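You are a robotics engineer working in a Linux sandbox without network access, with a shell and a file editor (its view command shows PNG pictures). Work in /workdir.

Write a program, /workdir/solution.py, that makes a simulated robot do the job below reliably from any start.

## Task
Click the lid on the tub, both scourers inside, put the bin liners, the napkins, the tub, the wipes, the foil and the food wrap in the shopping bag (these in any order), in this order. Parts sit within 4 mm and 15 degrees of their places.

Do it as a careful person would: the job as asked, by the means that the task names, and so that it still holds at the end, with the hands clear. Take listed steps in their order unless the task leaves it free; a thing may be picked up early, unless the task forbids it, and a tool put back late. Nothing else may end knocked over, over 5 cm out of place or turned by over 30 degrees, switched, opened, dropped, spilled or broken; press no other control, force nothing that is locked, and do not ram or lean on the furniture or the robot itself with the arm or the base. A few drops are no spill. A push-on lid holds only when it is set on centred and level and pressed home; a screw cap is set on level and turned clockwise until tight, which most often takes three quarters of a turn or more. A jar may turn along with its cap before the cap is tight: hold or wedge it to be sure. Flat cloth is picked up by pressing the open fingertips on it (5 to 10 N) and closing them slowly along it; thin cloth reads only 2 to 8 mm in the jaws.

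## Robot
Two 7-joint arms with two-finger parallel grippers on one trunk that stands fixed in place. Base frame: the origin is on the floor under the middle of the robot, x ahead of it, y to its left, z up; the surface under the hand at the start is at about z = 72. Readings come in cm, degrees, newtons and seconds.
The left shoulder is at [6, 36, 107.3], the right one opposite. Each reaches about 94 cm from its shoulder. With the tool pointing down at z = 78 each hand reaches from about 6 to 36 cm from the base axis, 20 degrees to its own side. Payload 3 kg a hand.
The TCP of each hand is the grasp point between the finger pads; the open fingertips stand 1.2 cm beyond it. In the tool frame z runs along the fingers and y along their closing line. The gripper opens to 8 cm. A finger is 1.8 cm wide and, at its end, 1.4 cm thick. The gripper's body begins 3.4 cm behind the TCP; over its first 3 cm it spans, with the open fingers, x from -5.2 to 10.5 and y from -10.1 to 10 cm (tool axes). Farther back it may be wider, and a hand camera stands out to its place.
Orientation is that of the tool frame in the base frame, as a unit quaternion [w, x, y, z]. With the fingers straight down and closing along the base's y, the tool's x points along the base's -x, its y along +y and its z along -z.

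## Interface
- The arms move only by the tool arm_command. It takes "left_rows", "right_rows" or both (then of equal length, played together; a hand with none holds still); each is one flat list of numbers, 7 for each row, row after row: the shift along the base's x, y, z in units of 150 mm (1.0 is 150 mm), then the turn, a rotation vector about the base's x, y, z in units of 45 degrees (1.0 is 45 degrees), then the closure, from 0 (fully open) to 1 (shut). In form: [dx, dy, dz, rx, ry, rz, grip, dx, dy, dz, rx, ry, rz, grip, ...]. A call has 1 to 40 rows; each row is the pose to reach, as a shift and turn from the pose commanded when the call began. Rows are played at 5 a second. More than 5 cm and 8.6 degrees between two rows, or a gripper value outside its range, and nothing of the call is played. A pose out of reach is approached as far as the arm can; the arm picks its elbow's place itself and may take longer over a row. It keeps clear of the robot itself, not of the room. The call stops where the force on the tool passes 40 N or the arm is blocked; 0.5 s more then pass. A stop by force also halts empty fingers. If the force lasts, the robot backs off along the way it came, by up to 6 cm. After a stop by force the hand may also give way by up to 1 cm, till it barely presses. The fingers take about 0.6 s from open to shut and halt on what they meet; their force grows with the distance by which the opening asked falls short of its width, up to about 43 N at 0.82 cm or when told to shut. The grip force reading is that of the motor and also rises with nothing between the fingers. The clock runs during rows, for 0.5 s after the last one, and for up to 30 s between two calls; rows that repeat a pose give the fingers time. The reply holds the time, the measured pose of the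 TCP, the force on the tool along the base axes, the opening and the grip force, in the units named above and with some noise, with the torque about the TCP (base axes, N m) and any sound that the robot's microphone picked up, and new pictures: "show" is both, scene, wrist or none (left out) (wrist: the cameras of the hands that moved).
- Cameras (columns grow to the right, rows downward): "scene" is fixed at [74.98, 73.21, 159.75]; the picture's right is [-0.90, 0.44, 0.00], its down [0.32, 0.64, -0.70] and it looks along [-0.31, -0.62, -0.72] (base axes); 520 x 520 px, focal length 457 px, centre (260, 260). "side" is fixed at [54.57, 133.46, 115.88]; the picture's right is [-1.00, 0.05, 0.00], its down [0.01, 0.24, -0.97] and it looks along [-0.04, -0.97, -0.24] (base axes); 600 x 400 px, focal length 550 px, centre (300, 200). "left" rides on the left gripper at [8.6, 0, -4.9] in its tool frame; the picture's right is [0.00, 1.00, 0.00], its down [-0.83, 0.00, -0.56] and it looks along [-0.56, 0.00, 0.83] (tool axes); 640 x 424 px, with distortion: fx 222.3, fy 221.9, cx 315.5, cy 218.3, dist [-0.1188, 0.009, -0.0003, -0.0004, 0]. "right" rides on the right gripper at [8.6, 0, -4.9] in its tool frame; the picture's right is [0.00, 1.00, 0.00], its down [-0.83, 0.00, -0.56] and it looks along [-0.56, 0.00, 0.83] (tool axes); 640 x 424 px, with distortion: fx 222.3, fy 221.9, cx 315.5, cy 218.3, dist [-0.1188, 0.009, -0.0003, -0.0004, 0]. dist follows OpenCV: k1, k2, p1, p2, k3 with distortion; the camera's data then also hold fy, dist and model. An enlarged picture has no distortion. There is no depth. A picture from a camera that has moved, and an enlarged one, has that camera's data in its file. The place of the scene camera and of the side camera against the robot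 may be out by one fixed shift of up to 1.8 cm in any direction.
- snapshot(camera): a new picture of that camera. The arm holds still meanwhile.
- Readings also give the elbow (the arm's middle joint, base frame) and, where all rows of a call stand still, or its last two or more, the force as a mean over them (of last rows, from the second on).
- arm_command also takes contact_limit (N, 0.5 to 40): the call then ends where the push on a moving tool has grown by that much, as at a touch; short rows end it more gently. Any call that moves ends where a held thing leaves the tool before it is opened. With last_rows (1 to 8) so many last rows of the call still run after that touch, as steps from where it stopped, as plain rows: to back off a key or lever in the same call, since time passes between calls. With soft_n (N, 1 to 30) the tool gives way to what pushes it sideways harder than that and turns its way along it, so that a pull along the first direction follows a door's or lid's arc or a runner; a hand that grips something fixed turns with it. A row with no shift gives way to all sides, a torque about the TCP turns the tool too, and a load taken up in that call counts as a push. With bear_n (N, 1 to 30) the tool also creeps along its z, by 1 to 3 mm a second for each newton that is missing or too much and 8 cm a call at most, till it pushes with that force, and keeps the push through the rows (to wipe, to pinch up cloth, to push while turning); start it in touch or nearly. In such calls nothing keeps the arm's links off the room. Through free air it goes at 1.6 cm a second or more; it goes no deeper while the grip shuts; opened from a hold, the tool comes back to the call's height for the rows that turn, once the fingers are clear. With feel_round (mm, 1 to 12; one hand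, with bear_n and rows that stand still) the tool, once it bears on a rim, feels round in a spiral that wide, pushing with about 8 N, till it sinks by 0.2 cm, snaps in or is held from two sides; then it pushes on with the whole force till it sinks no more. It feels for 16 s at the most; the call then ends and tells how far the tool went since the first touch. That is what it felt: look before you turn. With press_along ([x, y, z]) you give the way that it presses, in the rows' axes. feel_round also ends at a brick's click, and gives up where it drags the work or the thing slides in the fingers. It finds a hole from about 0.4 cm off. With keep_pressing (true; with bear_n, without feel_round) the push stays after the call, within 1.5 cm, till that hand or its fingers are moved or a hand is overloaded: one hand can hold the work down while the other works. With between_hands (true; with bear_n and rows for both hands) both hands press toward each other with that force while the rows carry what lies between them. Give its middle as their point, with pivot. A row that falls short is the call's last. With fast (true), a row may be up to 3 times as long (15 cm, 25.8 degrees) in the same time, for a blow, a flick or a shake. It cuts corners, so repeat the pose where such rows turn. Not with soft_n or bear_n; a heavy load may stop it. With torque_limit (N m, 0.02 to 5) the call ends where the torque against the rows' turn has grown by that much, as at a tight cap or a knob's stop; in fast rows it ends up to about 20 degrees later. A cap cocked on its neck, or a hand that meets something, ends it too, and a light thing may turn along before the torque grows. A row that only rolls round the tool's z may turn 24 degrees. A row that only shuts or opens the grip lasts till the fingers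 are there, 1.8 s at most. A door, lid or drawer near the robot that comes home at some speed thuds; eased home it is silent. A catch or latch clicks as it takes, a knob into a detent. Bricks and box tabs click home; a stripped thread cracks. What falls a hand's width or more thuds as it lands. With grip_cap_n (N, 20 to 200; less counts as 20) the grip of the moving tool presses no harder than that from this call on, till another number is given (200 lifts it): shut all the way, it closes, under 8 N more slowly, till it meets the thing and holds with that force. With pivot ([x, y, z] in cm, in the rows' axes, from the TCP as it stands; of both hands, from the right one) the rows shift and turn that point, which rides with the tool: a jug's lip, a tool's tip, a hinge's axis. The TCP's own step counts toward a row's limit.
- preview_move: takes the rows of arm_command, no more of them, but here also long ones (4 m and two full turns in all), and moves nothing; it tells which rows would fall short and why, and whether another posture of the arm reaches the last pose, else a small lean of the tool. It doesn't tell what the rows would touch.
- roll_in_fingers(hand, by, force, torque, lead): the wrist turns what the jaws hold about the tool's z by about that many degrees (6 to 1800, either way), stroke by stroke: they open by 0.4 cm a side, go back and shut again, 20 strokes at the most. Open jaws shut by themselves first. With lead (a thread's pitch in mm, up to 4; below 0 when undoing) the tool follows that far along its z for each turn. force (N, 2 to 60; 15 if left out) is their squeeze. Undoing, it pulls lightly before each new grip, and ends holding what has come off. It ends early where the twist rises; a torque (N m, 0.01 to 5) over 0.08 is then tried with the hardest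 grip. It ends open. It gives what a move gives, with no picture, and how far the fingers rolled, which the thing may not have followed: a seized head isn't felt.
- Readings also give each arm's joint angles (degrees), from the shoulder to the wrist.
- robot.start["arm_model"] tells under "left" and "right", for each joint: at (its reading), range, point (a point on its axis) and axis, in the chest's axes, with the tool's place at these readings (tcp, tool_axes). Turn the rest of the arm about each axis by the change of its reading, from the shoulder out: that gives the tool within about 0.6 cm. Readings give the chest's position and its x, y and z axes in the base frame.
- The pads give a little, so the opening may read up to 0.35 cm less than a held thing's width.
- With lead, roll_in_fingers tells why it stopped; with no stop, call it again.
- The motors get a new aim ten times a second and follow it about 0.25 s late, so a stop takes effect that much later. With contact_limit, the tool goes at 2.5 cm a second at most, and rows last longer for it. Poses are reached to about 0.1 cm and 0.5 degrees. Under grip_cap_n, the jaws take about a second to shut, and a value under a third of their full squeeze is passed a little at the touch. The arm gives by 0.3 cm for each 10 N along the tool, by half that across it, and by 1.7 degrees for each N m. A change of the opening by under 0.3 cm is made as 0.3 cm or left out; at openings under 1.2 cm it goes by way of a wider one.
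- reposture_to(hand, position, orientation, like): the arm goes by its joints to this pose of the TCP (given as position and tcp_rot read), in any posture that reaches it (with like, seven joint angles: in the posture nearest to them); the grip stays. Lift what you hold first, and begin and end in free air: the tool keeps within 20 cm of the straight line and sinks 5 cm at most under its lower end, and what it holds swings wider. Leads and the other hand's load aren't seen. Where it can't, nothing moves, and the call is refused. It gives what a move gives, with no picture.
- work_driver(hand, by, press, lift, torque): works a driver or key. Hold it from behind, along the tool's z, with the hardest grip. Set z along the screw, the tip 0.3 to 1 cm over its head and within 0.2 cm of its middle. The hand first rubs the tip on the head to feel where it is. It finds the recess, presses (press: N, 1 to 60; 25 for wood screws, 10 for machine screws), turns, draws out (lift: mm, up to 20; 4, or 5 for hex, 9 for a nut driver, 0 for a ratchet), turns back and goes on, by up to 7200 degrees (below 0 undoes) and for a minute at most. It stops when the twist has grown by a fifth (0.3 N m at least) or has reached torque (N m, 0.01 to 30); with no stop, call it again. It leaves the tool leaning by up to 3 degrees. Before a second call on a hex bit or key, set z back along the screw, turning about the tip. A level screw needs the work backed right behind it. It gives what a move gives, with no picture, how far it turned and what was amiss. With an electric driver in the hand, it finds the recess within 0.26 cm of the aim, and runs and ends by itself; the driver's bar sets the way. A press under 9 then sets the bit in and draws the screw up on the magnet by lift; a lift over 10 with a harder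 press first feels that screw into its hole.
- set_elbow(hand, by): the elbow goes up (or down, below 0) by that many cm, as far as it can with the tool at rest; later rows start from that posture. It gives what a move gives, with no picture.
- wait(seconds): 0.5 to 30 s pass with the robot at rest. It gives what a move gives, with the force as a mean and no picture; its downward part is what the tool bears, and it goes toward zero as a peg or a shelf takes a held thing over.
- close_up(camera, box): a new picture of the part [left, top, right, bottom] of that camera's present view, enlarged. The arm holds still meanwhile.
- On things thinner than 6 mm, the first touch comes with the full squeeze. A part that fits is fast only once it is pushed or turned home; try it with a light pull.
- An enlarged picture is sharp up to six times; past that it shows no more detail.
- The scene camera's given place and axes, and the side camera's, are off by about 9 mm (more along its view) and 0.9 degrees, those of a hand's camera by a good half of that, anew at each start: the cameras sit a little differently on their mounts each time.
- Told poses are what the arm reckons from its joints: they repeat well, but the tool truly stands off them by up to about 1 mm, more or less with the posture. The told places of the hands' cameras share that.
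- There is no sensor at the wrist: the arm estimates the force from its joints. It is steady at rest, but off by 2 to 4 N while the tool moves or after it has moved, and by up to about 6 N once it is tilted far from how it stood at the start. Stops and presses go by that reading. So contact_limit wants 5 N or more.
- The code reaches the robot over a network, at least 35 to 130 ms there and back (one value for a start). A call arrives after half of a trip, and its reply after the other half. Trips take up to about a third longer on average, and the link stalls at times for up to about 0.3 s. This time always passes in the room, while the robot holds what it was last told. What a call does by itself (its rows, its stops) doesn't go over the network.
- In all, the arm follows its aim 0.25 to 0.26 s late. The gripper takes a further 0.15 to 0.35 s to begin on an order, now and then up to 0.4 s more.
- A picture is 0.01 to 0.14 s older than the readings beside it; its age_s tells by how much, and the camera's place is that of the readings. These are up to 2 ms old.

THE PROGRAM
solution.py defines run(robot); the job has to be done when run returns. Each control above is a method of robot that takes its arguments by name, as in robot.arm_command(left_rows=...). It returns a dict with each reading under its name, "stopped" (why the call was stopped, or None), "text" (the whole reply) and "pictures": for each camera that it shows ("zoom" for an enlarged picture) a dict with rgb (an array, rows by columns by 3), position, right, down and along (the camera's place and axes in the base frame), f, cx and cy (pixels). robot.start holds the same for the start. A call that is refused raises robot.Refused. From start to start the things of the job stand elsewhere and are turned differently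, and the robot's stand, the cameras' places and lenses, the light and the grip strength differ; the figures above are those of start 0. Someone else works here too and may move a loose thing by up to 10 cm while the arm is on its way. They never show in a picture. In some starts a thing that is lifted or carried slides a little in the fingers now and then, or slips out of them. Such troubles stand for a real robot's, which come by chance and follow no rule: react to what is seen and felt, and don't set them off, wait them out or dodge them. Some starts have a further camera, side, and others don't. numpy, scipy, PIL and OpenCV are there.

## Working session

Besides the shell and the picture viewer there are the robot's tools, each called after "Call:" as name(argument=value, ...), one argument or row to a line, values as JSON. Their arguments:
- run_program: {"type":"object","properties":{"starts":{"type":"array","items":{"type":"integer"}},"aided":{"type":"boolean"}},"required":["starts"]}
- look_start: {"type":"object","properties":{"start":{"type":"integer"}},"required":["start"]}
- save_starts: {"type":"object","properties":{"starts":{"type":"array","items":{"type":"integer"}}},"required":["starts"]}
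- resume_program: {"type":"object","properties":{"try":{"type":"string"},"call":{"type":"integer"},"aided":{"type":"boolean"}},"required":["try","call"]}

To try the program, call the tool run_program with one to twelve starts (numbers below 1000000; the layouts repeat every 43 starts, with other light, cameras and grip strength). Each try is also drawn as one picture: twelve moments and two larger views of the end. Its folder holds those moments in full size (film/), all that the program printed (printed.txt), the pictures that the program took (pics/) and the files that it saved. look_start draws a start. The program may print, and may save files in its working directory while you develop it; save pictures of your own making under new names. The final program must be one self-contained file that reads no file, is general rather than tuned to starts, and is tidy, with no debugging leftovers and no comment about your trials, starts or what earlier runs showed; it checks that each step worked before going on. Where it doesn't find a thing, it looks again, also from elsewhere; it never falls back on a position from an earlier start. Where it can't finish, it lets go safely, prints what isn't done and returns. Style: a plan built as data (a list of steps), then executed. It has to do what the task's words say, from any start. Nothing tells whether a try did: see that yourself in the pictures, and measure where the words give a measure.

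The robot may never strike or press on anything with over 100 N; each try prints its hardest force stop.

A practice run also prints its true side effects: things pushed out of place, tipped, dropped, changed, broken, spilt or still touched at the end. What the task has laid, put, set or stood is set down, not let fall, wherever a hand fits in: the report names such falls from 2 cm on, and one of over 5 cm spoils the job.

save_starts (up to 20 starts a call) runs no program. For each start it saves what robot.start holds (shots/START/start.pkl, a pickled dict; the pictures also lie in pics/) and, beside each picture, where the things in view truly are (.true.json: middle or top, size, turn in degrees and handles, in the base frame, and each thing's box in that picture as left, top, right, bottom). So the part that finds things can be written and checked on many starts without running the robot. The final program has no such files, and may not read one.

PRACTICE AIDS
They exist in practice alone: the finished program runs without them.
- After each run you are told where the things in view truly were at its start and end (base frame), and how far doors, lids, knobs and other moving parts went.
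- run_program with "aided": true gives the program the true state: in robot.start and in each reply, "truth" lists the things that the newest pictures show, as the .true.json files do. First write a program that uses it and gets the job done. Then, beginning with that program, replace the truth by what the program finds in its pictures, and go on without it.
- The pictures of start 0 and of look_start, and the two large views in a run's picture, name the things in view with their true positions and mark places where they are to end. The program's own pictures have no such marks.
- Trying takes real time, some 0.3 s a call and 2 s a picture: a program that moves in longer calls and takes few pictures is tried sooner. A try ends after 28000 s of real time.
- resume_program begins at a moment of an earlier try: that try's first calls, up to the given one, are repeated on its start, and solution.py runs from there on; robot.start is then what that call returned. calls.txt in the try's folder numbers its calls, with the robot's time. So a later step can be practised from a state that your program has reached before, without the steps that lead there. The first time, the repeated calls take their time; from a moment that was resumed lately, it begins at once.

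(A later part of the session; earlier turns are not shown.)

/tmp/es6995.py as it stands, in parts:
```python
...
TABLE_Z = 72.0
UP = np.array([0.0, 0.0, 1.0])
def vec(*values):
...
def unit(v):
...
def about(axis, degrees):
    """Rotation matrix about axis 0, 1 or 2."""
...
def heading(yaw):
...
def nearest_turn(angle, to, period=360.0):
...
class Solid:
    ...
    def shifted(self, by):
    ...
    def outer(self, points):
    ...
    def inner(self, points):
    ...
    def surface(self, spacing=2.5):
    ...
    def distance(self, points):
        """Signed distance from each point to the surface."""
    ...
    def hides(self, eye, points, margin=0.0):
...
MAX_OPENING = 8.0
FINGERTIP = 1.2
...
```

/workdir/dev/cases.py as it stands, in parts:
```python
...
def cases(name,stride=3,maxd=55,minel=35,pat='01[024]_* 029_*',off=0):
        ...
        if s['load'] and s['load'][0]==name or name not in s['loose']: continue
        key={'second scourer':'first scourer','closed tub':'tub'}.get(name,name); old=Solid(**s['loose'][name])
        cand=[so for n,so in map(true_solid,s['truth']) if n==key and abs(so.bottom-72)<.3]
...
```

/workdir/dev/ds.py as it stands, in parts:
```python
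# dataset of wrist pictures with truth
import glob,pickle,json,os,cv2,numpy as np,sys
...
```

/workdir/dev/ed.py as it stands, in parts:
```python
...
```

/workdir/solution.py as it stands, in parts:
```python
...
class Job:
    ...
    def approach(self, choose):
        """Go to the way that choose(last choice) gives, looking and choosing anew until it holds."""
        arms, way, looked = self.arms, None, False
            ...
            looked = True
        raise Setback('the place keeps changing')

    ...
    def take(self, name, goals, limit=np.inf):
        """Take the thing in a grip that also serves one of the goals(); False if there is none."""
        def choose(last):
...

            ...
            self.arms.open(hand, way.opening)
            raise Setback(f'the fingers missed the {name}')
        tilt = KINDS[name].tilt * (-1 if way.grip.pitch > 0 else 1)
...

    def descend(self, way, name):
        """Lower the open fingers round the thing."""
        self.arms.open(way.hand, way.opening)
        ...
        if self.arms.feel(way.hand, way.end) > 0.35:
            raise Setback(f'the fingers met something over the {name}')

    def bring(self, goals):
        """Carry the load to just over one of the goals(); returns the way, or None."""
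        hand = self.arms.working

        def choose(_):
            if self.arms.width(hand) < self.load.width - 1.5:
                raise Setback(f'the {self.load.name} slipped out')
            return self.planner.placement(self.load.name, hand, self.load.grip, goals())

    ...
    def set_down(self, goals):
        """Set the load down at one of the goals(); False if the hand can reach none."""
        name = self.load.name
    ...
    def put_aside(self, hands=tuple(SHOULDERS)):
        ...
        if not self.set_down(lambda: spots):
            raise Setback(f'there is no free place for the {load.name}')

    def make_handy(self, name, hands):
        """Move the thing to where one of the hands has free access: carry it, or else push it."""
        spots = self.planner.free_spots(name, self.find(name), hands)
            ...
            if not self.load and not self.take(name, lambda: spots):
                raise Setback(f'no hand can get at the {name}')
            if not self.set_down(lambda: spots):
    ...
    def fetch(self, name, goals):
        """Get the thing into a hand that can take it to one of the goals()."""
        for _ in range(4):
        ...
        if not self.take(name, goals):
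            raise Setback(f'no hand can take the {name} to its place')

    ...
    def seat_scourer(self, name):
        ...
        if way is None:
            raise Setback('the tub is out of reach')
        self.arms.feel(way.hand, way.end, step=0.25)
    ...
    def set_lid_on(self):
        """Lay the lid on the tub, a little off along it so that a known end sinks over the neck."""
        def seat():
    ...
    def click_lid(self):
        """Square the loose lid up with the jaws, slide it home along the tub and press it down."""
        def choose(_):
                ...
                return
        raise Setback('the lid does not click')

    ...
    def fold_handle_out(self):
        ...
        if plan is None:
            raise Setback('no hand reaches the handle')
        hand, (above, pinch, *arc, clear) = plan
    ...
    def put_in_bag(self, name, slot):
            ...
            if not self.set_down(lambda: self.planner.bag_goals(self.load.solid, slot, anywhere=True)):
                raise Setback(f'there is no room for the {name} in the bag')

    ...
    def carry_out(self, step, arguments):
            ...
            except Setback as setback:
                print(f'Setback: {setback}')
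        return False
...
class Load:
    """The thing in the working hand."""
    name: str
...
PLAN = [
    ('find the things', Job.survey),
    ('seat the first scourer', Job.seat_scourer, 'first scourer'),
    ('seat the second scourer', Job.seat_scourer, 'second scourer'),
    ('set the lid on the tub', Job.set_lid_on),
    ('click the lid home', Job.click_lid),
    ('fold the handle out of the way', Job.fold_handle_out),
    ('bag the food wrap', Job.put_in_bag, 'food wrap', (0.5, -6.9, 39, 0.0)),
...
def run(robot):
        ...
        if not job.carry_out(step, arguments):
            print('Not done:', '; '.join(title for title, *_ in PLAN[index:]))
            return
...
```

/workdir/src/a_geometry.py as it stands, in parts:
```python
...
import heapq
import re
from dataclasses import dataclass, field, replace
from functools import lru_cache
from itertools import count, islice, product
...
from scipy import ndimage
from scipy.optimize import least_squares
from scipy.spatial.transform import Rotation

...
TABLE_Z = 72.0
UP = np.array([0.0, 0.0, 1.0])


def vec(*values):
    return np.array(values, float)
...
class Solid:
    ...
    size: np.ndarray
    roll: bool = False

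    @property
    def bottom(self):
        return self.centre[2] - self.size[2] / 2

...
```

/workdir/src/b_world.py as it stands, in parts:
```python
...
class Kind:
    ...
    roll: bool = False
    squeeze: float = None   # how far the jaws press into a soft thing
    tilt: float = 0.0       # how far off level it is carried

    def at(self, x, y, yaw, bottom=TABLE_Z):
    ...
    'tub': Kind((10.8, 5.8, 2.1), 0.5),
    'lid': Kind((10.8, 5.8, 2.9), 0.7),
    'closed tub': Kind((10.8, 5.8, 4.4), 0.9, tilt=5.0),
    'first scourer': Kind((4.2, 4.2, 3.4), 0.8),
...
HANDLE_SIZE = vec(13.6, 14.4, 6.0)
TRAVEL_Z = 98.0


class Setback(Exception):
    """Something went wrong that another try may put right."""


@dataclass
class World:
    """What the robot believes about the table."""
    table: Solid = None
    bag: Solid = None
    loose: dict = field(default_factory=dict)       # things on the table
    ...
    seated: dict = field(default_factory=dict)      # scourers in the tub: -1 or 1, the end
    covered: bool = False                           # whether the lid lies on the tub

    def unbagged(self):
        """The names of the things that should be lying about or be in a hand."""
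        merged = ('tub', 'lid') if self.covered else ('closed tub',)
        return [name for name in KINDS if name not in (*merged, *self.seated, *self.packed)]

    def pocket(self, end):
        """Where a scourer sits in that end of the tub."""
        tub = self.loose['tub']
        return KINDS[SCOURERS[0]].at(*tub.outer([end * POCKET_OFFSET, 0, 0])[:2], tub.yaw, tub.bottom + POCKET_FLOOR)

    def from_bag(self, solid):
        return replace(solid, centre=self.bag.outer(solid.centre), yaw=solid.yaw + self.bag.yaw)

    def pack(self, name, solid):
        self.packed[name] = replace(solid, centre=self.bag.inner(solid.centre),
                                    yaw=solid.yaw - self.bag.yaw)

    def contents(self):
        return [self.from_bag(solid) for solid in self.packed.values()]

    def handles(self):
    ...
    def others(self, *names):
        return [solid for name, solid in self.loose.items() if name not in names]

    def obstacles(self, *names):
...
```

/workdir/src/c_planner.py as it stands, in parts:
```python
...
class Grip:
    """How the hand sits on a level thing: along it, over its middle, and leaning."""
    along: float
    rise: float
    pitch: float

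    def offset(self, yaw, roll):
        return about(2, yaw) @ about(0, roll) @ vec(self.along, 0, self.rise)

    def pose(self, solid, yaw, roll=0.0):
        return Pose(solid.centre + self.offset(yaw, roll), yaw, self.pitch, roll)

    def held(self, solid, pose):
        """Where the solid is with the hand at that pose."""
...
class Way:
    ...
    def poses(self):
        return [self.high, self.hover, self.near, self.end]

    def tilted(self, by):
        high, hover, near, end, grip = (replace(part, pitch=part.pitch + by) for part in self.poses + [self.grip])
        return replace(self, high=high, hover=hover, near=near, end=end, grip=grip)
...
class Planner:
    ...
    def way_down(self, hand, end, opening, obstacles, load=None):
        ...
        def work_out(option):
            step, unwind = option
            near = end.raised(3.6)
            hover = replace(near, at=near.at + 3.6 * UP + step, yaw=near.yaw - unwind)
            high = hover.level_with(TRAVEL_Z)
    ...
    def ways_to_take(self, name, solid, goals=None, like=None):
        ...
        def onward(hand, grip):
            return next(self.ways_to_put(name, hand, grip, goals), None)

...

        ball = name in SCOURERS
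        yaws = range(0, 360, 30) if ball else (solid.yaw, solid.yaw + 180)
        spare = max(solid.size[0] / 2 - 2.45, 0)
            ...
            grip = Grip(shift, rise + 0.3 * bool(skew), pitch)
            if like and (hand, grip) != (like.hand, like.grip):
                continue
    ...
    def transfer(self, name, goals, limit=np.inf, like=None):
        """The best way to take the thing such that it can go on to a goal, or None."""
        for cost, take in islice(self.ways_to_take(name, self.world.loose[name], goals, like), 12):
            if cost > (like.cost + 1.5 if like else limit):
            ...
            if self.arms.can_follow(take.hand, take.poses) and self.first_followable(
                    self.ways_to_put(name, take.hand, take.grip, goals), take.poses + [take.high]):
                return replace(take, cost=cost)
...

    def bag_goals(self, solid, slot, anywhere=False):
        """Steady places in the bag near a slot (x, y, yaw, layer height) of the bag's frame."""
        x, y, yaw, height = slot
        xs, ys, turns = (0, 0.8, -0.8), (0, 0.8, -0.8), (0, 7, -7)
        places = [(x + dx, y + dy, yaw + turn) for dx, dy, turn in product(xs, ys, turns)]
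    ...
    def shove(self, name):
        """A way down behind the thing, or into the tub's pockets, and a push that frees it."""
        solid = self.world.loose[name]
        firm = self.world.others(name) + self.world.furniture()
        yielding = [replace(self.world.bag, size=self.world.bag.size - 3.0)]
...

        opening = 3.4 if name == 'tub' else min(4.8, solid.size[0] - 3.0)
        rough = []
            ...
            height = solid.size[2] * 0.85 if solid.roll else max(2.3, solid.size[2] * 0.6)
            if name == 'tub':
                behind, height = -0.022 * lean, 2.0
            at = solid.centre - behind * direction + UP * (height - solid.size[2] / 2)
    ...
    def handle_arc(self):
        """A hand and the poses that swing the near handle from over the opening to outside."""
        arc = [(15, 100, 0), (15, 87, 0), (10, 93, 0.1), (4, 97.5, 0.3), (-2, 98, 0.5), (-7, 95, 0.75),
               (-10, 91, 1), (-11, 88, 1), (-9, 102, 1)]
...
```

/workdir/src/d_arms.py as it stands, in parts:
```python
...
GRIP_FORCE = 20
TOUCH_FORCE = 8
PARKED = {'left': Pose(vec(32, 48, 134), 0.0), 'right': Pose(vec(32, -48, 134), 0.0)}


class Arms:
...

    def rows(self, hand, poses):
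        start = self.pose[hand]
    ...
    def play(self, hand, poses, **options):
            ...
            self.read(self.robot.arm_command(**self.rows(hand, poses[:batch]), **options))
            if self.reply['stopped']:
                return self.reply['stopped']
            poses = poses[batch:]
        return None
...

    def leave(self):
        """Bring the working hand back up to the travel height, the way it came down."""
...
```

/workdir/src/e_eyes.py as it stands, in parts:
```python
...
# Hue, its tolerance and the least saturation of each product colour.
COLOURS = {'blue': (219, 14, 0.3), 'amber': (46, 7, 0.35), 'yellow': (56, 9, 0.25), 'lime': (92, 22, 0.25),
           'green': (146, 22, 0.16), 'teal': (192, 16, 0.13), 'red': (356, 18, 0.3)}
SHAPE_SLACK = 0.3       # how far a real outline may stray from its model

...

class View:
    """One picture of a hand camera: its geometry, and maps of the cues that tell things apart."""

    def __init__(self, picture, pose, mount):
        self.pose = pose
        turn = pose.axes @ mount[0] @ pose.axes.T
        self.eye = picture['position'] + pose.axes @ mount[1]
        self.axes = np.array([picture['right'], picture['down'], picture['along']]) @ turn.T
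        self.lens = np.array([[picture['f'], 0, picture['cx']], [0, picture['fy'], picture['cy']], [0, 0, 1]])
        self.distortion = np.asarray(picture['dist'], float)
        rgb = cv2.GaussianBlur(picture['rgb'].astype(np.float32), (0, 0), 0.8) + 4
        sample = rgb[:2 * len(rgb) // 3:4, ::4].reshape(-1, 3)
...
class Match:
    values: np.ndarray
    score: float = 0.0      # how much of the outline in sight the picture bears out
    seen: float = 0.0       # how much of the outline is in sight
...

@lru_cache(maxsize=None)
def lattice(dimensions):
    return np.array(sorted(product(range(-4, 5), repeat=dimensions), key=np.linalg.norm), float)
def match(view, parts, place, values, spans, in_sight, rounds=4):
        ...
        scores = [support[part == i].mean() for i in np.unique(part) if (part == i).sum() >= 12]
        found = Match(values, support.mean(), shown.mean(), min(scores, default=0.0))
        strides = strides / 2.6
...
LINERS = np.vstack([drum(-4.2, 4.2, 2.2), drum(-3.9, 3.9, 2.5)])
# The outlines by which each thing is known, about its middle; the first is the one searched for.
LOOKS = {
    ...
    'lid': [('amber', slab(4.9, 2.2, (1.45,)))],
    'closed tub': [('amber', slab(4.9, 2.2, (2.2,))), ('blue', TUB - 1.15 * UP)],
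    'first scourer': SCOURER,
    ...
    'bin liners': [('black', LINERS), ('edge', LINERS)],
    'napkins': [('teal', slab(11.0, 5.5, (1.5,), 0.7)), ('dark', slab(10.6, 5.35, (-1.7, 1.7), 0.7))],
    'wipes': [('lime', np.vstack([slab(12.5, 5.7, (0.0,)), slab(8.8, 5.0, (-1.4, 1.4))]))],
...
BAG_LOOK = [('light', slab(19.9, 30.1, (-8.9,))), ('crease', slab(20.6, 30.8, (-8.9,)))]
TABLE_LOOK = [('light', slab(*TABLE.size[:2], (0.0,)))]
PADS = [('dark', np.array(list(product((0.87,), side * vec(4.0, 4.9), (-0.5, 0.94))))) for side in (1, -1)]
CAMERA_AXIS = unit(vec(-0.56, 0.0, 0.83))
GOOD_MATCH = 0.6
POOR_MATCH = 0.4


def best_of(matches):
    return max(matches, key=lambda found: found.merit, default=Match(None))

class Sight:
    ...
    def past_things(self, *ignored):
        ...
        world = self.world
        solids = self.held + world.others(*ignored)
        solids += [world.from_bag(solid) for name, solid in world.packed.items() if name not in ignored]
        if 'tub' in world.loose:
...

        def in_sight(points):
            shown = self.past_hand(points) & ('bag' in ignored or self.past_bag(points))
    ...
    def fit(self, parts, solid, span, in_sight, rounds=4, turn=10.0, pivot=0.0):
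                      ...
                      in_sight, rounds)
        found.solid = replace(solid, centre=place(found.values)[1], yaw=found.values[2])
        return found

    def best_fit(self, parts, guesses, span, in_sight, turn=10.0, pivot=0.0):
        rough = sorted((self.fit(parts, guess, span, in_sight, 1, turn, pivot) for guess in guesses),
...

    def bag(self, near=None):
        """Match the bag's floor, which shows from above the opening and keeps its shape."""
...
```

```bash
cd /workdir; export OMP_NUM_THREADS=1; cat > /tmp/t7.py <<'E'
exec(open('/workdir/dev/cases.py').read())
C=[]
for d in runs('014_* 029_*'):
    for s in run_shots(d):
        if not s['step'].startswith('put_in') or s['pose']['at'][2]<97: continue
        w=world_of(s)
        if (np.abs(w.bag.inner(s['pose']['at'])[:2])<[11,16]).all(): C.append((s,w))
print(len(C)); C=C[int(sys.argv[1])::4]
LK={'floor':BAG_LOOK,'rim':[('edge',slab(21.4,31.6,(9.,)))],'riml':[('light',slab(21.4,31.6,(9.,)))],'both':BAG_LOOK+[('edge',slab(21.4,31.6,(9.,)))]}
R={k:[] for k in LK}; rng=np.random.default_rng(0)
for s,w in C:
    v=View(pic(s),Pose(**s['pose']),MT[s['start'],s['hand']]); b=w.bag
    for k,parts in LK.items():
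        r=[]
        for off in (0,4,8):
            w.bag=b.shifted(off*heading(rng.uniform(0,360))); S=Sight(v,w,s['width'],load_of(s)); m=S.fit(parts,w.bag,1.5,S.past_things('bag'),turn=3.)
            r+=[m.score]+([m.seen,np.linalg.norm(m.solid.centre-b.centre)] if off==0 else [])
        R[k].append(r); w.bag=b
for k,r in R.items(): print(k); print(np.percentile(r,[0,10,50,90,100],axis=0).T)
E
python /tmp/t7.py 0
```

```text
129
floor
[[0.   0.45 0.84 0.9  0.91]
 [0.   0.41 0.83 0.87 0.96]
 [0.   0.05 0.23 0.82 1.  ]
 [0.   0.23 0.33 0.44 0.56]
 [0.   0.12 0.26 0.46 0.58]]
rim
[[0.39 0.49 0.59 0.68 0.79]
 [0.4  0.49 0.72 0.8  0.87]
 [0.47 0.69 1.07 1.8  3.31]
 [0.3  0.37 0.5  0.67 0.84]
 [0.26 0.37 0.49 0.66 0.76]]
riml
[[0.3  0.39 0.48 0.58 0.72]
 [0.4  0.49 0.72 0.83 0.87]
 [0.34 0.62 1.37 2.39 3.28]
 [0.09 0.25 0.4  0.53 0.7 ]
 [0.14 0.2  0.34 0.49 0.72]]
both
[[0.   0.42 0.64 0.73 0.74]
 [0.   0.45 0.79 0.84 0.89]
 [0.   0.03 0.26 0.93 1.06]
 [0.   0.27 0.36 0.46 0.51]
 [0.   0.18 0.26 0.43 0.53]]
```

```bash
cd /workdir; cp -r src /tmp/src_bak1; cat > /tmp/e1.py <<'E'
exec(open('/workdir/dev/ed.py').read())
# ---------------- geometry
rep(G,"""import re
from dataclasses""","""import re
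from collections import Counter
from dataclasses""")
rep(G,"from scipy.optimize import least_squares\n","")
rep(G,"UP = np.array([0.0, 0.0, 1.0])\n","UP = np.array([0.0, 0.0, 1.0])\nUNCHECKED = 1.0         # the doubt about a place that no picture has borne out yet\nLOST = np.inf\n")
rep(G,"""    roll: bool = False

    @property
    def bottom""","""    roll: bool = False
    doubt: float = UNCHECKED

    @property
    def bottom""")
# ---------------- world
rep(W,"""    squeeze: float = None   # how far the jaws press into a soft thing
    tilt: float = 0.0       # how far off level it is carried
""","""    squeeze: float = None   # how far the jaws press into a thing that gives
    tilt: float = 0.0       # how far off level it is carried
""")
rep(W,"'lid': Kind((10.8, 5.8, 2.9), 0.7),","'lid': Kind((10.8, 5.8, 2.9), 0.7, squeeze=0.25),")
rep(W,"Kind((10.8, 5.8, 4.4), 0.9, tilt=5.0)","Kind((10.8, 5.8, 4.4), 0.8, squeeze=0.25, tilt=15.0)")
sub(W,"    covered: bool = False ","    def unbagged",'''    covered: bool = False                           # whether the lid lies on the tub
    handle_out: bool = False                        # whether the bag's opening is free

    def knows(self, name):
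        return name in self.loose and self.loose[name].doubt < LOST

    def lose(self, name, near):
        """The thing is to be looked for; till it is found, its last place is kept clear of."""
        self.loose[name] = replace(KINDS[name].at(*near.centre[:2], near.yaw), doubt=LOST)

    def cover(self):
        tub = self.loose.pop('tub')
        self.loose['closed tub'] = KINDS['closed tub'].at(*tub.centre[:2], tub.yaw)
        self.covered = True

    def uncover(self):
        whole = self.loose.pop('closed tub')
        self.lose('tub', whole)
        self.lose('lid', whole)
        self.covered = False

''')
rep(W,"""        return [solid for name, solid in self.loose.items() if name not in names]
""","""        solids = [solid for name, solid in self.loose.items() if name not in names]
        if 'tub' in self.loose and 'tub' not in names:
            solids += [self.pocket(end) for end in self.seated.values()]
        return solids
""")
# ---------------- planner
sub(P,"    along: float\n","    def offset",'''    along: float
    rise: float
    pitch: float
    tilt: float = 0.0       # how much further the hand leans once the thing is lifted

    def carrying(self, solid):
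        """The grip on a level stand-in for the tilted thing, which reaches as low as its low end."""
        along, _, rise = about(1, self.tilt) @ vec(self.along, 0, self.rise)
        return Grip(along, rise + solid.size[0] / 2 * np.sin(np.radians(abs(self.tilt))), self.pitch + self.tilt)

''')
sub(P,"    def tilted(self, by):","PITCHES","\n")
rep(P,"self.near, self.end]\n\n\nPITCHES","self.near, self.end]\n\n\nPITCHES")
rep(P,"""            near = end.raised(3.6)
""","""            near = replace(end.raised(3.6), pitch=end.pitch + (load[0].tilt if load else 0.0))
""")
rep(P,"return next(self.ways_to_put(name, hand, grip, goals), None)","return next(self.ways_to_put(name, hand, grip.carrying(solid), goals), None)")
sub(P,"        ball = name in SCOURERS\n        yaws","            if like and",'''        kind, is_round = KINDS[name], name in SCOURERS
        yaws = range(0, 360, 30) if is_round else (solid.yaw, solid.yaw + 180)
        spare = max(solid.size[0] / 2 - 2.45, 0)
        shifts = [side * s for s in (1.2, 3.0, 5.0) if s <= spare for side in (1, -1)] + [0.0]
        styles = list(product(shifts, PITCHES, (0,) if is_round else (0, 24, -24), (0.0,)))
        if kind.tilt:
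            styles = [(0.0, 0, 0, kind.tilt), (0.0, 0, 0, -kind.tilt)]
        rough = []
        for hand, (shift, pitch, skew, tilt) in product(SHOULDERS, styles):
            grip = Grip(shift, solid.size[2] / 2 - kind.depth + 0.3 * bool(skew), pitch, tilt)
''')
rep(P,"""        for cost, take in islice(self.ways_to_take(name, self.world.loose[name], goals, like), 12):""","""        solid = self.world.loose[name]
        for cost, take in islice(self.ways_to_take(name, solid, goals, like), 12):""")
rep(P,"self.ways_to_put(name, take.hand, take.grip, goals), take.poses","self.ways_to_put(name, take.hand, take.grip.carrying(solid), goals), take.poses")
rep(P,"""        opening = 3.4 if name == 'tub' else min""","""        hollow = name == 'tub' and not self.world.seated
        opening = 3.4 if hollow else min""")
rep(P,"            if name == 'tub':\n","            if hollow:\n")
rep(P,"arc = [(15, 100, 0), (15, 87, 0), (10, 93, 0.1)","arc = [(14.5, 100, 0), (14.5, 85.4, 0), (10, 93, 0.1)")
# ---------------- arms
rep(A,"TOUCH_FORCE = 8\n","TOUCH_FORCE = 8\nHOLDING_FORCE = 1.2\n")
rep(A,"""    def rows(self""","""    def holds(self, hand):
        return self.reply[hand + '_finger_force'] > HOLDING_FORCE and self.width(hand) > 3.0

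    def rows(self""")
rep(A,"""            if self.reply['stopped']:
                return self.reply['stopped']
""","""            stopped = self.reply['stopped']
            if stopped and 'left the tool' in stopped and self.holds(hand):
                batch = 1 + np.argmin([sum(pose.away_from(self.pose[hand])) for pose in poses[:batch]])
                poses = poses[:batch] + between(self.pose[hand], poses[batch], 4.5, 8.0) + poses[batch + 1:] if poses[batch:] else []
            elif stopped:
                return stopped
""")
rep(A,"""                poses = poses[:batch] + between(self.pose[hand], poses[batch], 4.5, 8.0) + poses[batch + 1:] if poses[batch:] else []
""","""                poses.insert(batch, poses[batch - 1])
""")
rep(A,"""    def leave(self):""",'''    def clasp(self, hand, kind):
        """Close on a thing, only so far on one that gives; returns whether it is held."""
        if kind.squeeze is None:
            return abs(self.shut(hand) - kind.size[1] + 0.2) < 0.8
        self.open(hand, min(self.width(hand), kind.size[1] + 0.5))
        self.open(hand, kind.size[1] - kind.squeeze)
        return self.holds(hand)

    def leave(self):''')
# ---------------- eyes
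rep(E,"""COLOURS = {'blue': (219, 14, 0.3), 'amber': (46, 7, 0.35), 'yellow': (56, 9, 0.25), 'lime': (92, 22, 0.25),
           'green': (146, 22, 0.16), 'teal': (192, 16, 0.13), 'red': (356, 18, 0.3)}""","""COLOURS = {'blue': (219, 14, 0.3), 'pale blue': (222, 22, 0.09), 'amber': (46, 7, 0.35), 'yellow': (56, 9, 0.25),
           'lime': (92, 22, 0.25), 'green': (146, 22, 0.16), 'teal': (192, 16, 0.13)}
CAMERA_AXIS = unit(vec(-0.56, 0.0, 0.83))""")
rep(E,"CAMERA_AXIS = unit(vec(-0.56, 0.0, 0.83))\nGOOD","GOOD")
rep(E,"""class View:
""",'''def camera_roll(degrees):
    return Rotation.from_rotvec(degrees * CAMERA_AXIS, degrees=True).as_matrix()


class View:
''')
rep(E,'''tell things apart."""

    def __init__(self, picture, pose, mount):
        self.pose = pose
        turn = pose.axes @ mount[0] @ pose.axes.T
        self.eye = picture['position'] + pose.axes @ mount[1]
''','''tell things apart.

    The mounting is how the camera sits off its told place: a shift in the tool's frame, and a roll.
    """

    def __init__(self, picture, pose, mounting=(0.0, 0.0, 0.0, 0.0)):
        self.pose = pose
        turn = pose.axes @ camera_roll(mounting[3]) @ pose.axes.T
        self.eye = picture['position'] + pose.axes @ mounting[:3]
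''')
sub(E,"    values: np.ndarray\n    score","@lru_cache(maxsize=None)\ndef lattice",'''    values: np.ndarray = None
    score: float = 0.0      # how much of the outlines in sight the picture bears out
    weakest: float = 0.0    # the score of the part that fits worst
    seen: float = 0.0       # how much is in sight of the part that is most hidden
    solid: Solid = None

    @property
    def merit(self):
        return (self.score + self.weakest) / 2 * min(1.0, 0.55 + 0.55 * self.seen)

    @property
    def is_sure(self):
        return self.merit > GOOD_MATCH and self.solid.doubt < UNCHECKED

    def supersedes(self, known):
        """Whether it places the thing about as well as was known, or shows that it has moved."""
        solid = self.solid
        turn = np.radians(abs(nearest_turn(solid.yaw - known.yaw, 0, 180))) * (solid.size[0] - solid.size[1])
        moved = np.linalg.norm(solid.centre - known.centre) + turn / 2
        return self.is_sure and (solid.doubt < 1.5 * known.doubt or moved > 2 * (solid.doubt + known.doubt))


''')
rep(E,"found = Match(values, support.mean(), shown.mean(), min(scores, default=0.0))","found = Match(values, support.mean(), min(scores, default=0.0), shown.reshape(-1, 60).mean(1).min())")
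rep(E,"GOOD_MATCH = 0.6\nPOOR_MATCH = 0.4\n","")
rep(E,"SHAPE_SLACK = 0.3 ","STRONG_MATCH, GOOD_MATCH, POOR_MATCH = 0.78, 0.58, 0.4\nSHAPE_SLACK = 0.3 ")
rep(E,"('blue', TUB - 1.15 * UP)]","('pale blue', TUB - 1.15 * UP)]")
rep(E,"    'napkins': [('teal', slab(11.0, 5.5, (1.5,), 0.7)), ('dark', slab(10.6, 5.35, (-1.7, 1.7), 0.7))],","    'napkins': [('teal', NAPKINS), ('edge', NAPKINS)],")
rep(E,"# The outlines by","NAPKINS = slab(10.7, 5.3, (-1.9, 1.9), 0.3)\n# The outlines by")
rep(E,"TABLE_LOOK =","HANDLE_LOOK = [('light', np.array([(-2.3 + 7.1 * x, 7.2 * y, 7.9 - 3.0 * x)\n                                   for x, y, _ in map(heading, range(-90, 91, 15))]))]\nTABLE_LOOK =")
rep(E,"default=Match(None))","default=Match())")
sub(E,"        solids = self.held + world.others(*ignored)\n","        def in_sight",'''        solids = self.held + [solid for solid in world.others(*ignored) if solid.doubt < LOST]
        solids += [world.from_bag(solid) for name, solid in world.packed.items() if name not in ignored]

''')
sub(E,"        found.solid = replace(solid, centre=place","    def best_fit",'''        centre = place(found.values)[1]
        away = self.view.eye - centre
        doubt = (0.05 + 0.006 * (away @ away) / max(away[2], 1.0)) / max(found.seen, 0.1) ** 2
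        found.solid = replace(solid, centre=centre, yaw=found.values[2], doubt=doubt)
        return found

''')
sub(E,"    def bag(self, near=None):",None,'''    def bag(self):
        """Match the bag's floor, which shows from above the opening and keeps its shape."""
        known, eye, in_sight = self.world.bag, self.view.eye, self.past_things('bag')
        if eye[2] < TRAVEL_Z or known and (np.abs(known.inner(eye)[:2]) > known.size[:2] / 2 + 4).any():
            return Match()
        found = self.fit(BAG_LOOK, known, 1.5, in_sight, turn=3.0) if known else Match()
        if found.merit < GOOD_MATCH:
            guesses = [BAG.at(*eye[:2] + (x, y), self.world.table.yaw + turn)
                       for x, y, turn in product(range(-12, 13, 4), range(-16, 17, 4), (0, 14, -14))]
            found = self.best_fit(BAG_LOOK, guesses, 2.6, in_sight, turn=8.0)
        if found.merit < GOOD_MATCH + 0.06:
            return Match()
        from_high = eye[2] > found.solid.top + 20 and found.seen > 0.85
        return replace(found, solid=replace(found.solid, doubt=0.3 if from_high else 0.9))

    def handle(self):
        """Match the bow of the near handle as it droops over the opening."""
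        bag = self.world.bag
        return self.fit(HANDLE_LOOK, bag, 1.2, lambda points: bag.inner(points)[:, 0] > -0.8, 2, 4.0)

    def clear_view(self, name):
        return self.past_things(name, *['tub'] * (name in SCOURERS))

    def would_show(self, name, solid):
        """Whether the thing could not be missed, were it there."""
        eye, points = self.view.eye, solid.surface()
        shown = self.view.in_frame(self.view.project(points)) & self.clear_view(name)(points)
        for handle in self.world.handles():
            shown &= ~handle.hides(eye, points) | (handle.distance(eye) < 0)
        away = eye - solid.centre
        return shown.mean() > 0.8 and away @ away < 65 * away[2]

    def track(self, name, solid, span=1.5):
        """Match the thing near where it should be."""
        flips = (0, 180) if LOOKS[name][0][1][:, 0].mean() > 1 else (0,)
        return best_of(self.fit(LOOKS[name], replace(solid, yaw=solid.yaw + flip), span, self.clear_view(name))
                       for flip in flips)

    def search(self, name, bottom, is_possible):
        """Match the thing, lying at that height, wherever its colour shows."""
        cue, corners = LOOKS[name][0]
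        pivot, kind, in_sight = corners[:, 0].mean(), KINDS[name], self.clear_view(name)
        mask = cv2.morphologyEx((self.view.cue(cue) > 0.5).astype(np.uint8), cv2.MORPH_OPEN, np.ones((3, 3)))
        pixels = 2 * np.argwhere(mask[::2, ::2])[:, ::-1]
        if len(pixels) < 4:
            return Match()
        spots = self.view.on_level(pixels, bottom + kind.size[2] / 2 + corners[:, 2].mean())
        spots = spots[(self.world.table.distance(spots * [1, 1, 0] + TABLE_Z * UP) < 0.5) & in_sight(spots)]
        _, cell, counts = np.unique(spots[:, :2] // 3.0, axis=0, return_inverse=True, return_counts=True)
        yaws = (0,) if name in SCOURERS else range(0, 360 if pivot > 1 else 180, 20)
        shifts = (0.0, -2.8, 2.8) if name == 'bin liners' else (pivot,)
        guesses = []
        for index in np.argsort(-counts)[:24 if name in SCOURERS else 12]:
            middle = spots[cell.ravel() == index].mean(0)
            guesses += [kind.at(*(middle - shift * heading(yaw))[:2], yaw, bottom) for yaw, shift in product(yaws, shifts)]
        found = self.best_fit(LOOKS[name], filter(is_possible, guesses), 2.4, in_sight, 12.0, pivot)
        return found if found.solid and is_possible(found.solid) else Match()


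class Eyes:
    """Keeps the world up to date from the hand cameras' pictures."""

    def __init__(self, robot, world, arms):
        self.robot, self.world, self.arms = robot, world, arms
        self.mountings = {hand: [] for hand in SHOULDERS}

    def calibrate(self, hand, picture):
        """Find how the camera sits on its mount from where the open finger pads show."""
        view = View(picture, self.arms.pose[hand])

        def place(mounting):
            back, axes = camera_roll(-mounting[3]), view.pose.axes
            return axes @ back, view.pose.at + axes @ (CAMERA_AT - back @ (CAMERA_AT + mounting[:3]))

        found = best_of(match(view, PADS, place, (x, y, 0, 0), (0.7, 0.7, 1.3, 1.2), lambda points: True, 5)
                        for x, y in product((-0.8, 0, 0.8), repeat=2))
        if found.score > 0.72:
            self.mountings[hand].append(found.values)

    def observe(self, hand, load=None, picture=None):
        """Take a picture with that hand and learn from it; returns where the camera was."""
        world, opening = self.world, self.arms.width(hand)
        picture = picture or self.robot.snapshot(camera=hand)['pictures'][hand]
        if opening > MAX_OPENING - 0.1 and len(self.mountings[hand]) < 5:
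            self.calibrate(hand, picture)
        view = View(picture, self.arms.pose[hand], np.median(self.mountings[hand] or [np.zeros(4)], axis=0))
        sight = Sight(view, world, opening, load)
        if world.table is None:
            found = sight.table()
            world.table = found.solid if found.merit > GOOD_MATCH else None
        if world.table:
            self.update_bag(sight)
        if world.bag:
            names = [name for name in world.unbagged() if not (load and name == load.name)]
            for name in names:
                if name not in SCOURERS:
                    self.update_loose(sight, name)
            if 'closed tub' in names and not world.knows('closed tub'):
                self.check_for_bare_tub(sight)
            self.update_scourers(sight, [name for name in SCOURERS if not (load and name == load.name)])
            for name in list(world.packed):
                self.update_packed(sight, name)
        return view.eye

    def update_bag(self, sight):
        world, found = self.world, sight.bag()
        if found.is_sure and (world.bag is None or found.supersedes(world.bag)):
            world.bag = found.solid
            if not world.packed:
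                world.handle_out = sight.handle().score < 0.35

    def search_table(self, sight, name):
        world = self.world
        others = [solid for solid in world.others(name) if solid.doubt < LOST] + [world.bag]
        found = sight.search(name, TABLE_Z, lambda solid: world.on_table(solid, -2.0) and all(
            other.distance(solid.centre) > 1.0 for other in others))
        if name in SCOURERS and world.knows('tub') and not found.is_sure:
            tub, seated = world.loose['tub'], [world.pocket(end) for end in world.seated.values()]
            found = sight.search(name, tub.top - 0.5, lambda solid: tub.distance(solid.centre) < 2.0 and all(
                other.distance(solid.centre) > 1.0 for other in seated))
        return found

    def search_bag(self, sight, name):
        def is_inside(solid):
            return self.world.room_in_bag(solid.surface(50.0)) > -1.5

        if self.world.bag.distance(sight.view.eye * [1, 1, 0] + TABLE_Z * UP) > 2:
            return Match()
        layers = {round(solid.top) for solid in self.world.contents()} | {TABLE_Z + BAG_FLOOR}
        return best_of(sight.search(name, bottom, is_inside) for bottom in layers)

    def update_loose(self, sight, name):
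        world = self.world
        known = world.loose[name] if world.knows(name) else None
        found = sight.track(name, known) if known else Match()
        if found.merit < STRONG_MATCH and (not known or np.linalg.norm(sight.view.eye - known.centre) < 60):
            elsewhere = self.search_table(sight, name)
            if elsewhere.is_sure and elsewhere.merit > found.merit + 0.05:
                found = elsewhere
        if found.is_sure and (not known or found.supersedes(known)):
            yaw = nearest_turn(found.solid.yaw, known.yaw if known else 0, 180)
            world.loose[name] = replace(found.solid, yaw=yaw)
        elif known and found.merit < POOR_MATCH and sight.would_show(name, known):
            world.loose[name] = replace(known, doubt=LOST)
        elif not known and name in SLOTS and name in world.loose:
            found = self.search_bag(sight, name)
            if found.is_sure:
                del world.loose[name]
                world.pack(name, found.solid)

    def check_for_bare_tub(self, sight):
        found = self.search_table(sight, 'tub')
        if found.is_sure and found.merit > STRONG_MATCH:
            self.world.uncover()
            self.world.loose['tub'] = found.solid
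            self.update_loose(sight, 'lid')

    def update_scourers(self, sight, names):
        """Note which pockets of the open tub are filled, and follow the scourers that are in none."""
        world, filled = self.world, {}
        for end in (1, -1) if world.knows('tub') else ():
            pocket = world.pocket(end)
            found = sight.track(SCOURERS[0], pocket, 1.2)
            if found.solid.doubt < 0.3:
                off = np.linalg.norm(found.solid.centre - pocket.centre)
                filled[end] = found.merit > POOR_MATCH + 0.05 and off < 0.4 + 2 * found.solid.doubt
        for name, end in list(world.seated.items()):
            if not filled.get(end, True):
                world.lose(name, world.pocket(world.seated.pop(name)))
        for name in names:
            if name not in world.seated:
                self.update_loose(sight, name)
                for end in filled.keys() - world.seated.values():
                    if filled[end] and name in world.loose and (
                            not world.knows(name) or world.pocket(end).distance(world.loose[name].centre) < 0):
                        del world.loose[name]
                        world.seated[name] = end

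    def update_packed(self, sight, name):
        world = self.world
        known = world.from_bag(world.packed[name])
        found = sight.track(name, known, 2.0)
        if not found.is_sure and known.doubt >= UNCHECKED:
            found = self.search_bag(sight, name)
        if found.is_sure and found.supersedes(known):
            world.pack(name, found.solid)
''')
rep(W,"TRAVEL_Z = 98.0\n","""TRAVEL_Z = 98.0
# A slot is x, y and heading in the bag's frame, and the height of its layer. The hand is nearly
# as wide as the bag, so the things lie crosswise in three layers about the middle.
SLOTS = {
    'food wrap': (0.5, -6.9, 39, 0.0),
    'bin liners': (-2.8, 8.0, 44, 0.0),
    'foil': (0.0, 0.8, 42, 0.0),
    'closed tub': (-3.0, -4.4, 157, 4.2),
    'napkins': (4.1, 2.5, 0, 4.2),
    'wipes': (0.2, -0.2, 48, 8.6),
}
""")
rep(P,'''    def bag_goals(self, solid, slot, anywhere=False):
        """Steady places in the bag near a slot (x, y, yaw, layer height) of the bag's frame."""
        x, y, yaw, height = slot
''','''    def bag_goals(self, name, anywhere=False):
        """Steady places in the bag near the thing's slot."""
        solid, (x, y, yaw, height) = KINDS[name].at(0, 0, 0), SLOTS[name]
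''')
E
python /tmp/e1.py && cat > src/f_job.py <<'E'


# --------------------------------------------------------------------------- the job

TRIES = 5
LID_LEAD = 0.35


@dataclass
class Load:
    """The thing in the working hand."""
    name: str
    solid: Solid
    grip: Grip


class Job:
    def __init__(self, robot):
        self.robot = robot
        self.world = World()
        self.arms = Arms(robot)
        self.planner = Planner(self.world, self.arms)
        self.eyes = Eyes(robot, self.world, self.arms)
        self.load = None

    # ---- getting about and finding things

    def approach(self, choose):
        """Go to the way that choose(last choice) gives, looking and choosing anew until it holds."""
        arms, way, looked = self.arms, None, False
        for _ in range(8):
            way = choose(way)
            if way is None:
                return None
            hand, here = way.hand, arms.pose[way.hand]
            lookout = way.high if way.goal and way.goal.in_bag else way.hover
            if looked and hand == arms.working and here.is_near(lookout, 2.0, 10):
                arms.go(hand, lookout)
                arms.way = way
                return way
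            if looked and hand == arms.working and here.is_near(way.high, 6.0, 20):
                arms.go(hand, way.high, lookout)
                arms.way = way
            elif (hand == arms.working and arms.way and lookout is way.hover
                  and self.planner.is_clear(hand, here, way.hover, self.load)):
                arms.go(hand, way.hover)
                arms.way = way
            else:
                arms.travel(hand, way.high)
                if not self.load:
                    arms.open(hand, MAX_OPENING)
            self.eyes.observe(hand, self.load)
            looked = True
        raise Setback('the place keeps changing')

    def look_round(self, targets, height, is_enough):
        """Look down at one point after another, each time from a new side, till it is enough."""
        cameras = []
        for target in targets:
            if is_enough():
                break
            self.arms.leave()
            view = self.planner.viewpoint(target, height, cameras)
            if view:
                self.arms.travel(*view)
                cameras.append(self.eyes.observe(view[0]))
        return is_enough()

    def find(self, name):
        """Where the thing lies; one that has been lost is looked for, first where it was."""
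        world = self.world
        if not world.knows(name) and not self.load:
            targets = [world.table.outer([x, y, 0]) for y, x in product((32, -32, 48, -48, 0), (-14, 14))]
            if name in world.loose:
                last = world.loose[name].centre * [1, 1, 0] + TABLE_Z * UP
                targets = [last] * 3 + sorted(targets, key=lambda target: np.linalg.norm(target - last))
            self.look_round(targets, 38, lambda: world.knows(name) or name not in world.unbagged())
        if not world.knows(name):
            raise Setback(f'the {name} is not to be seen on the table')
        return world.loose[name]

    def look_into_bag(self, is_enough):
        return self.look_round([self.world.bag.centre] * 3, 45, is_enough)

    # ---- taking and setting down

    def take(self, name, goals, limit=np.inf):
        """Take the thing in a grip that also serves one of the goals(); False if there is none."""
        def choose(last):
            self.find(name)
            return self.planner.transfer(name, goals(), limit, last)

        way = self.approach(choose)
        if way is None:
            return False
        self.descend(way, name)
        if not self.arms.clasp(way.hand, KINDS[name]):
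            raise Setback(f'the fingers missed the {name}')
        solid = self.world.loose.pop(name)
        self.load = Load(name, solid, way.grip.carrying(solid))
        self.arms.play(way.hand, [way.end.raised(0.7), way.end.towards(way.near, 0.55), way.near])
        self.check_load()
        self.arms.go(way.hand, way.hover, step=2.0)
        return True

    def descend(self, way, name):
        """Lower the open fingers round the thing."""
        self.arms.open(way.hand, way.opening)
        self.arms.go(way.hand, way.near, step=2.5)
        if self.arms.feel(way.hand, way.end) > 0.35:
            raise Setback(f'the fingers met something over the {name}')

    def check_load(self):
        if not self.arms.holds(self.arms.working):
            raise Setback(f'the {self.load.name} slipped out')
        if self.load.name == 'closed tub' and not self.is_latched():
            raise Setback('the lid came off')

    def bring(self, goals):
        """Carry the load to just over one of the goals(); returns the way, or None."""
        hand = self.arms.working

        def choose(_):
            self.check_load()
            return self.planner.placement(self.load.name, hand, self.load.grip, goals())

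        way = self.approach(choose)
        if way:
            self.arms.go(hand, way.hover, way.near, way.end.shifted(1.5 * UP), step=2.5)
            self.check_load()
        return way

    def release(self, way, below):
        """Lower the load till it touches or is that far below its place, let go and draw back."""
        self.arms.feel(way.hand, way.end.shifted(-below * UP), step=0.25)
        self.arms.open(way.hand, way.opening)
        self.load = None
        self.arms.go(way.hand, way.near, step=1.5)
        self.arms.go(way.hand, way.hover, step=2.5)

    def set_down(self, goals):
        """Set the load down at one of the goals(); False if the hand can reach none."""
        name = self.load.name
        way = self.bring(goals)
        if way is None:
            return False
        there = replace(way.goal.solid, doubt=UNCHECKED)
        if way.goal.in_bag:
            self.world.pack(name, there)
        else:
            self.world.loose[name] = there
        self.release(way, -0.1 if KINDS[name].tilt else 1.0 if way.goal.in_bag else 0.1)
        if way.goal.in_bag:
            self.arms.leave()
        self.eyes.observe(way.hand)
        return True

    def put_aside(self):
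        load = self.load
        here = load.grip.held(load.solid, self.arms.pose[self.arms.working])
        spots = self.planner.free_spots(load.name, here, tuple(SHOULDERS))
        if not self.set_down(lambda: spots):
            raise Setback(f'there is no free place for the {load.name}')

    def make_handy(self, name, hands):
        """Move the thing to where one of the hands has free access: carry it, or else push it."""
        spots = self.planner.free_spots(name, self.find(name), hands)
        plan = None if self.take(name, lambda: spots, limit=12.0) else self.planner.shove(name)
        if plan is None:
            if not self.load and not self.take(name, lambda: spots):
                raise Setback(f'no hand can get at the {name}')
            if not self.set_down(lambda: spots):
                self.put_aside()
            return
        way, push = plan
        self.arms.travel(way.hand, way.high)
        self.arms.open(way.hand, way.opening)
        self.arms.way = way
        self.arms.go(way.hand, way.hover, way.near, step=2.5)
        if self.arms.feel(way.hand, way.end) < 0.8:
            self.arms.feel(way.hand, way.end.shifted(push), step=0.5, force=10)
            self.world.loose[name] = replace(self.world.loose[name].shifted(push), doubt=UNCHECKED)
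            self.arms.go(way.hand, self.arms.pose[way.hand].shifted(6 * UP - 0.5 * unit(push)), step=2.0)
            self.arms.way = None
        self.arms.leave()
        self.eyes.observe(way.hand)

    def fetch(self, name, goals):
        """Get the thing into a hand that can take it to one of the goals()."""
        for _ in range(4):
            if self.take(name, goals, limit=7.0):
                return
            grip = Grip(0.0, self.find(name).size[2] / 2 - KINDS[name].depth, 0.0)
            able = [hand for hand in SHOULDERS
                    if next(self.planner.ways_to_put(name, hand, grip, goals()), None)] or list(SHOULDERS)
            if any(self.planner.is_handy(name, self.find(name), hand) for hand in able):
                break
            self.make_handy(name, able)
        if not self.take(name, goals):
            raise Setback(f'no hand can take the {name} to its place')

    def bring_to_tub(self, name, goals):
        """Get the tub into the open, and the thing to just over one of the goals() on it."""
        for _ in range(4):
            tub = self.find('tub')
            if not any(self.planner.is_handy('tub', tub, hand) for hand in SHOULDERS):
                self.make_handy('tub', tuple(SHOULDERS))
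        self.fetch(name, goals)
        way = self.bring(goals)
        if way is None:
            raise Setback('the tub is out of reach')
        return way

    # ---- the steps of the plan

    def survey(self):
        world = self.world
        for hand in SHOULDERS:
            self.eyes.observe(hand, picture=None if self.arms.working else self.robot.start['pictures'][hand])
        if not self.look_round([vec(50, y, TABLE_Z) for y in (0, 25, -25)], 50, lambda: world.table):
            raise Setback('the table is not to be seen')
        targets = [world.table.outer([x, y, 0]) for x, y in product((-9, 9), (0, 20, -20, 40, -40))]
        if not self.look_round(targets, 45, lambda: world.bag):
            raise Setback('the bag is not to be seen')
        self.look_into_bag(lambda: world.bag.doubt < 0.5)
        for side in (-1, 1):
            self.look_round([world.table.outer([0, 33 * side, 0])], 45, lambda: False)
        for name in world.unbagged():
            self.find(name)

    def is_surveyed(self):
        world = self.world
        return world.bag and all(name in world.loose for name in world.unbagged())

    def seat_scourer(self, _):
        def pockets():
            self.find('tub')
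            return [Goal(world.pocket(end).shifted(0.5 * UP), beside=('tub',))
                    for end in (1, -1) if end not in world.seated.values()]

        world = self.world
        name = next(name for name in SCOURERS if name not in world.seated)
        way = self.bring_to_tub(name, pockets)
        world.loose[name] = way.goal.solid
        self.release(way, 0.0)
        world.lose(name, way.goal.solid)
        self.eyes.observe(way.hand)
        self.look_round([world.loose['tub'].centre] * 3, 26, lambda: name in world.seated or world.knows(name))

    def are_seated(self, number):
        return len(self.world.seated) >= number

    def set_lid_on(self):
        """Lay the lid on the tub, a little off along it so that a known end sinks over the neck."""
        def seat():
            tub = self.find('tub')
            if not self.are_seated(len(SCOURERS)):
                raise Setback('a scourer is not in its pocket')
            return [Goal(KINDS['lid'].at(*tub.outer([LID_LEAD, 0, 0])[:2], tub.yaw, tub.top), beside=('tub',))]

        way = self.bring_to_tub('lid', seat)
        self.world.cover()
        self.arms.sounds.clear()
        self.release(way, -0.08)
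        self.eyes.observe(way.hand)

    def is_covered(self):
        return self.world.covered

    def click_lid(self):
        """Square the loose lid up with the jaws, slide it home along the tub and press it down."""
        def choose(_):
            return self.planner.first_followable(
                self.planner.ways_straight_down('closed tub', self.find('closed tub'), SHOULDERS, 2.3))

        arms, kind = self.arms, KINDS['closed tub']
        for direction in (-1, 1, -1):
            way = self.approach(choose)
            if way is None:
                raise Setback('the tub is out of reach')
            hand, tub = way.hand, self.world.loose['closed tub']
            self.descend(way, 'tub')
            arms.clasp(hand, kind)
            arms.open(hand, 6.3)
            upper = way.end.shifted(1.6 * UP)
            arms.go(hand, upper, step=1.0)
            arms.clasp(hand, kind)
            slide = direction * 0.9 * heading(tub.yaw)
            arms.go(hand, upper.shifted(slide + 0.05 * UP), step=0.25)
            arms.open(hand, 6.6)
            self.world.loose['closed tub'] = replace(tub.shifted(slide), doubt=UNCHECKED)
            top = way.end.shifted(slide).level_with(tub.top + FINGERTIP)
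            arms.go(hand, top.shifted(1.5 * UP), step=1.5)
            arms.open(hand, 3.0)
            arms.go(hand, top.shifted(0.6 * UP), step=0.5)
            for force in (24, 36):
                if not self.is_latched():
                    arms.feel(hand, top.shifted(-1.5 * UP), step=0.12, force=force)
                    arms.go(hand, top.shifted(0.9 * UP), step=0.5)
            arms.go(hand, way.hover, step=2.5)
            arms.open(hand, MAX_OPENING)
            if self.is_latched():
                self.eyes.observe(hand)
                return
        raise Setback('the lid does not click')

    def is_latched(self):
        return self.world.covered and self.arms.sounds[-1:] == ['snap']

    def fold_handle_out(self):
        def check_bag():
            world.bag = replace(world.bag, doubt=UNCHECKED)
            self.look_into_bag(lambda: world.bag.doubt < 0.5)

        world, arms = self.world, self.arms
        check_bag()
        if world.handle_out:
            return
        plan = self.planner.handle_arc()
        if plan is None:
            raise Setback('no hand reaches the handle')
        hand, (above, pinch, *arc, clear) = plan
        arms.travel(hand, above)
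        arms.open(hand, 5.6)
        arms.go(hand, pinch, step=2.5)
        arms.shut(hand)
        arms.play(hand, [pose for a, b in zip([pinch] + arc, arc) for pose in between(a, b, 2.0, 7.0)])
        arms.open(hand, MAX_OPENING)
        arms.go(hand, clear, step=2.5)
        check_bag()

    def is_handle_out(self):
        return self.world.handle_out

    def put_in_bag(self, name):
        def places():
            return self.planner.bag_goals(name) or self.planner.bag_goals(name, anywhere=True)

        self.fetch(name, places)
        if not self.set_down(places) and not self.set_down(lambda: self.planner.bag_goals(name, anywhere=True)):
            raise Setback(f'there is no room for the {name} in the bag')
        if not self.look_into_bag(lambda: self.world.packed[name].doubt < UNCHECKED):
            print(f'The {name} was let go in the bag, but cannot be made out there.')

    def is_bagged(self, name):
        return name in self.world.packed

    # ---- carrying the plan out

    def recover(self):
        """After a setback: hold nothing, stand clear and see what has happened."""
        arms, world, hand, load = self.arms, self.world, self.arms.working, self.load
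        if hand is None:
            return
        if load and (not arms.holds(hand) or load.name == 'closed tub' and not self.is_latched()):
            world.lose(load.name, load.grip.held(load.solid, arms.pose[hand]))
            self.load = None
            if arms.holds(hand):
                world.uncover()
                lid = world.loose.pop('lid')
                self.load = Load('lid', lid, Grip(0.0, lid.size[2] / 2 - KINDS['closed tub'].depth, 0.0))
        if self.load:
            self.put_aside()
        arms.open(hand, max(arms.width(hand), arms.way.opening) if arms.way else MAX_OPENING)
        arms.leave()
        arms.open(hand, MAX_OPENING)
        self.eyes.observe(hand)

    def withdraw(self):
        self.arms.leave()
        if self.arms.working:
            self.arms.go(self.arms.working, PARKED[self.arms.working])

    def attempt(self, action, *arguments):
        """Whether the action ran through without a setback."""
        try:
            action(self, *arguments)
            return True
        except (Setback, self.robot.Refused) as setback:
            print(f'Setback: {setback}')
            return False

    def carry_out(self, plan):
        """Work on the first step that is not done till none is left; returns those not done."""
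        def undone():
            return [step for step in plan if not step.is_done(self, *step.arguments)]

        tries = Counter()
        while True:
            step = next((step for step in undone() if step.vital or tries[step] < TRIES), None)
            if step is None or tries[step] == TRIES:
                return undone()
            tries[step] += 1
            if not self.attempt(step.action, *step.arguments):
                if not any(self.attempt(Job.recover) for _ in range(TRIES)):
                    return undone()


@dataclass(frozen=True)
class Step:
    title: str
    action: object
    is_done: object
    arguments: tuple = ()
    vital: bool = True      # whether the later steps have to wait for it


PLAN = [
    Step('find the things', Job.survey, Job.is_surveyed),
    Step('seat the first scourer', Job.seat_scourer, Job.are_seated, (1,)),
    Step('seat the second scourer', Job.seat_scourer, Job.are_seated, (2,)),
    Step('set the lid on the tub', Job.set_lid_on, Job.is_covered),
    Step('click the lid home', Job.click_lid, Job.is_latched),
    Step('fold the handle out of the way', Job.fold_handle_out, Job.is_handle_out, vital=False),
    *(Step(f'bag the {name}', Job.put_in_bag, Job.is_bagged, (name,), vital=False) for name in SLOTS),
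]


def run(robot):
    job = Job(robot)
    undone = job.carry_out(PLAN)
    job.attempt(Job.withdraw)
    print('Not done: ' + '; '.join(step.title for step in undone) if undone else 'Done.')
E
grep -n "Match(None)\|def ball\|ball" src/*.py
```

```text
src/e_eyes.py:182:def ball(radius, height):
src/e_eyes.py:187:SCOURER = [('steel', ball(2.25, 3.4)), ('edge', ball(1.9, 3.4))]
```

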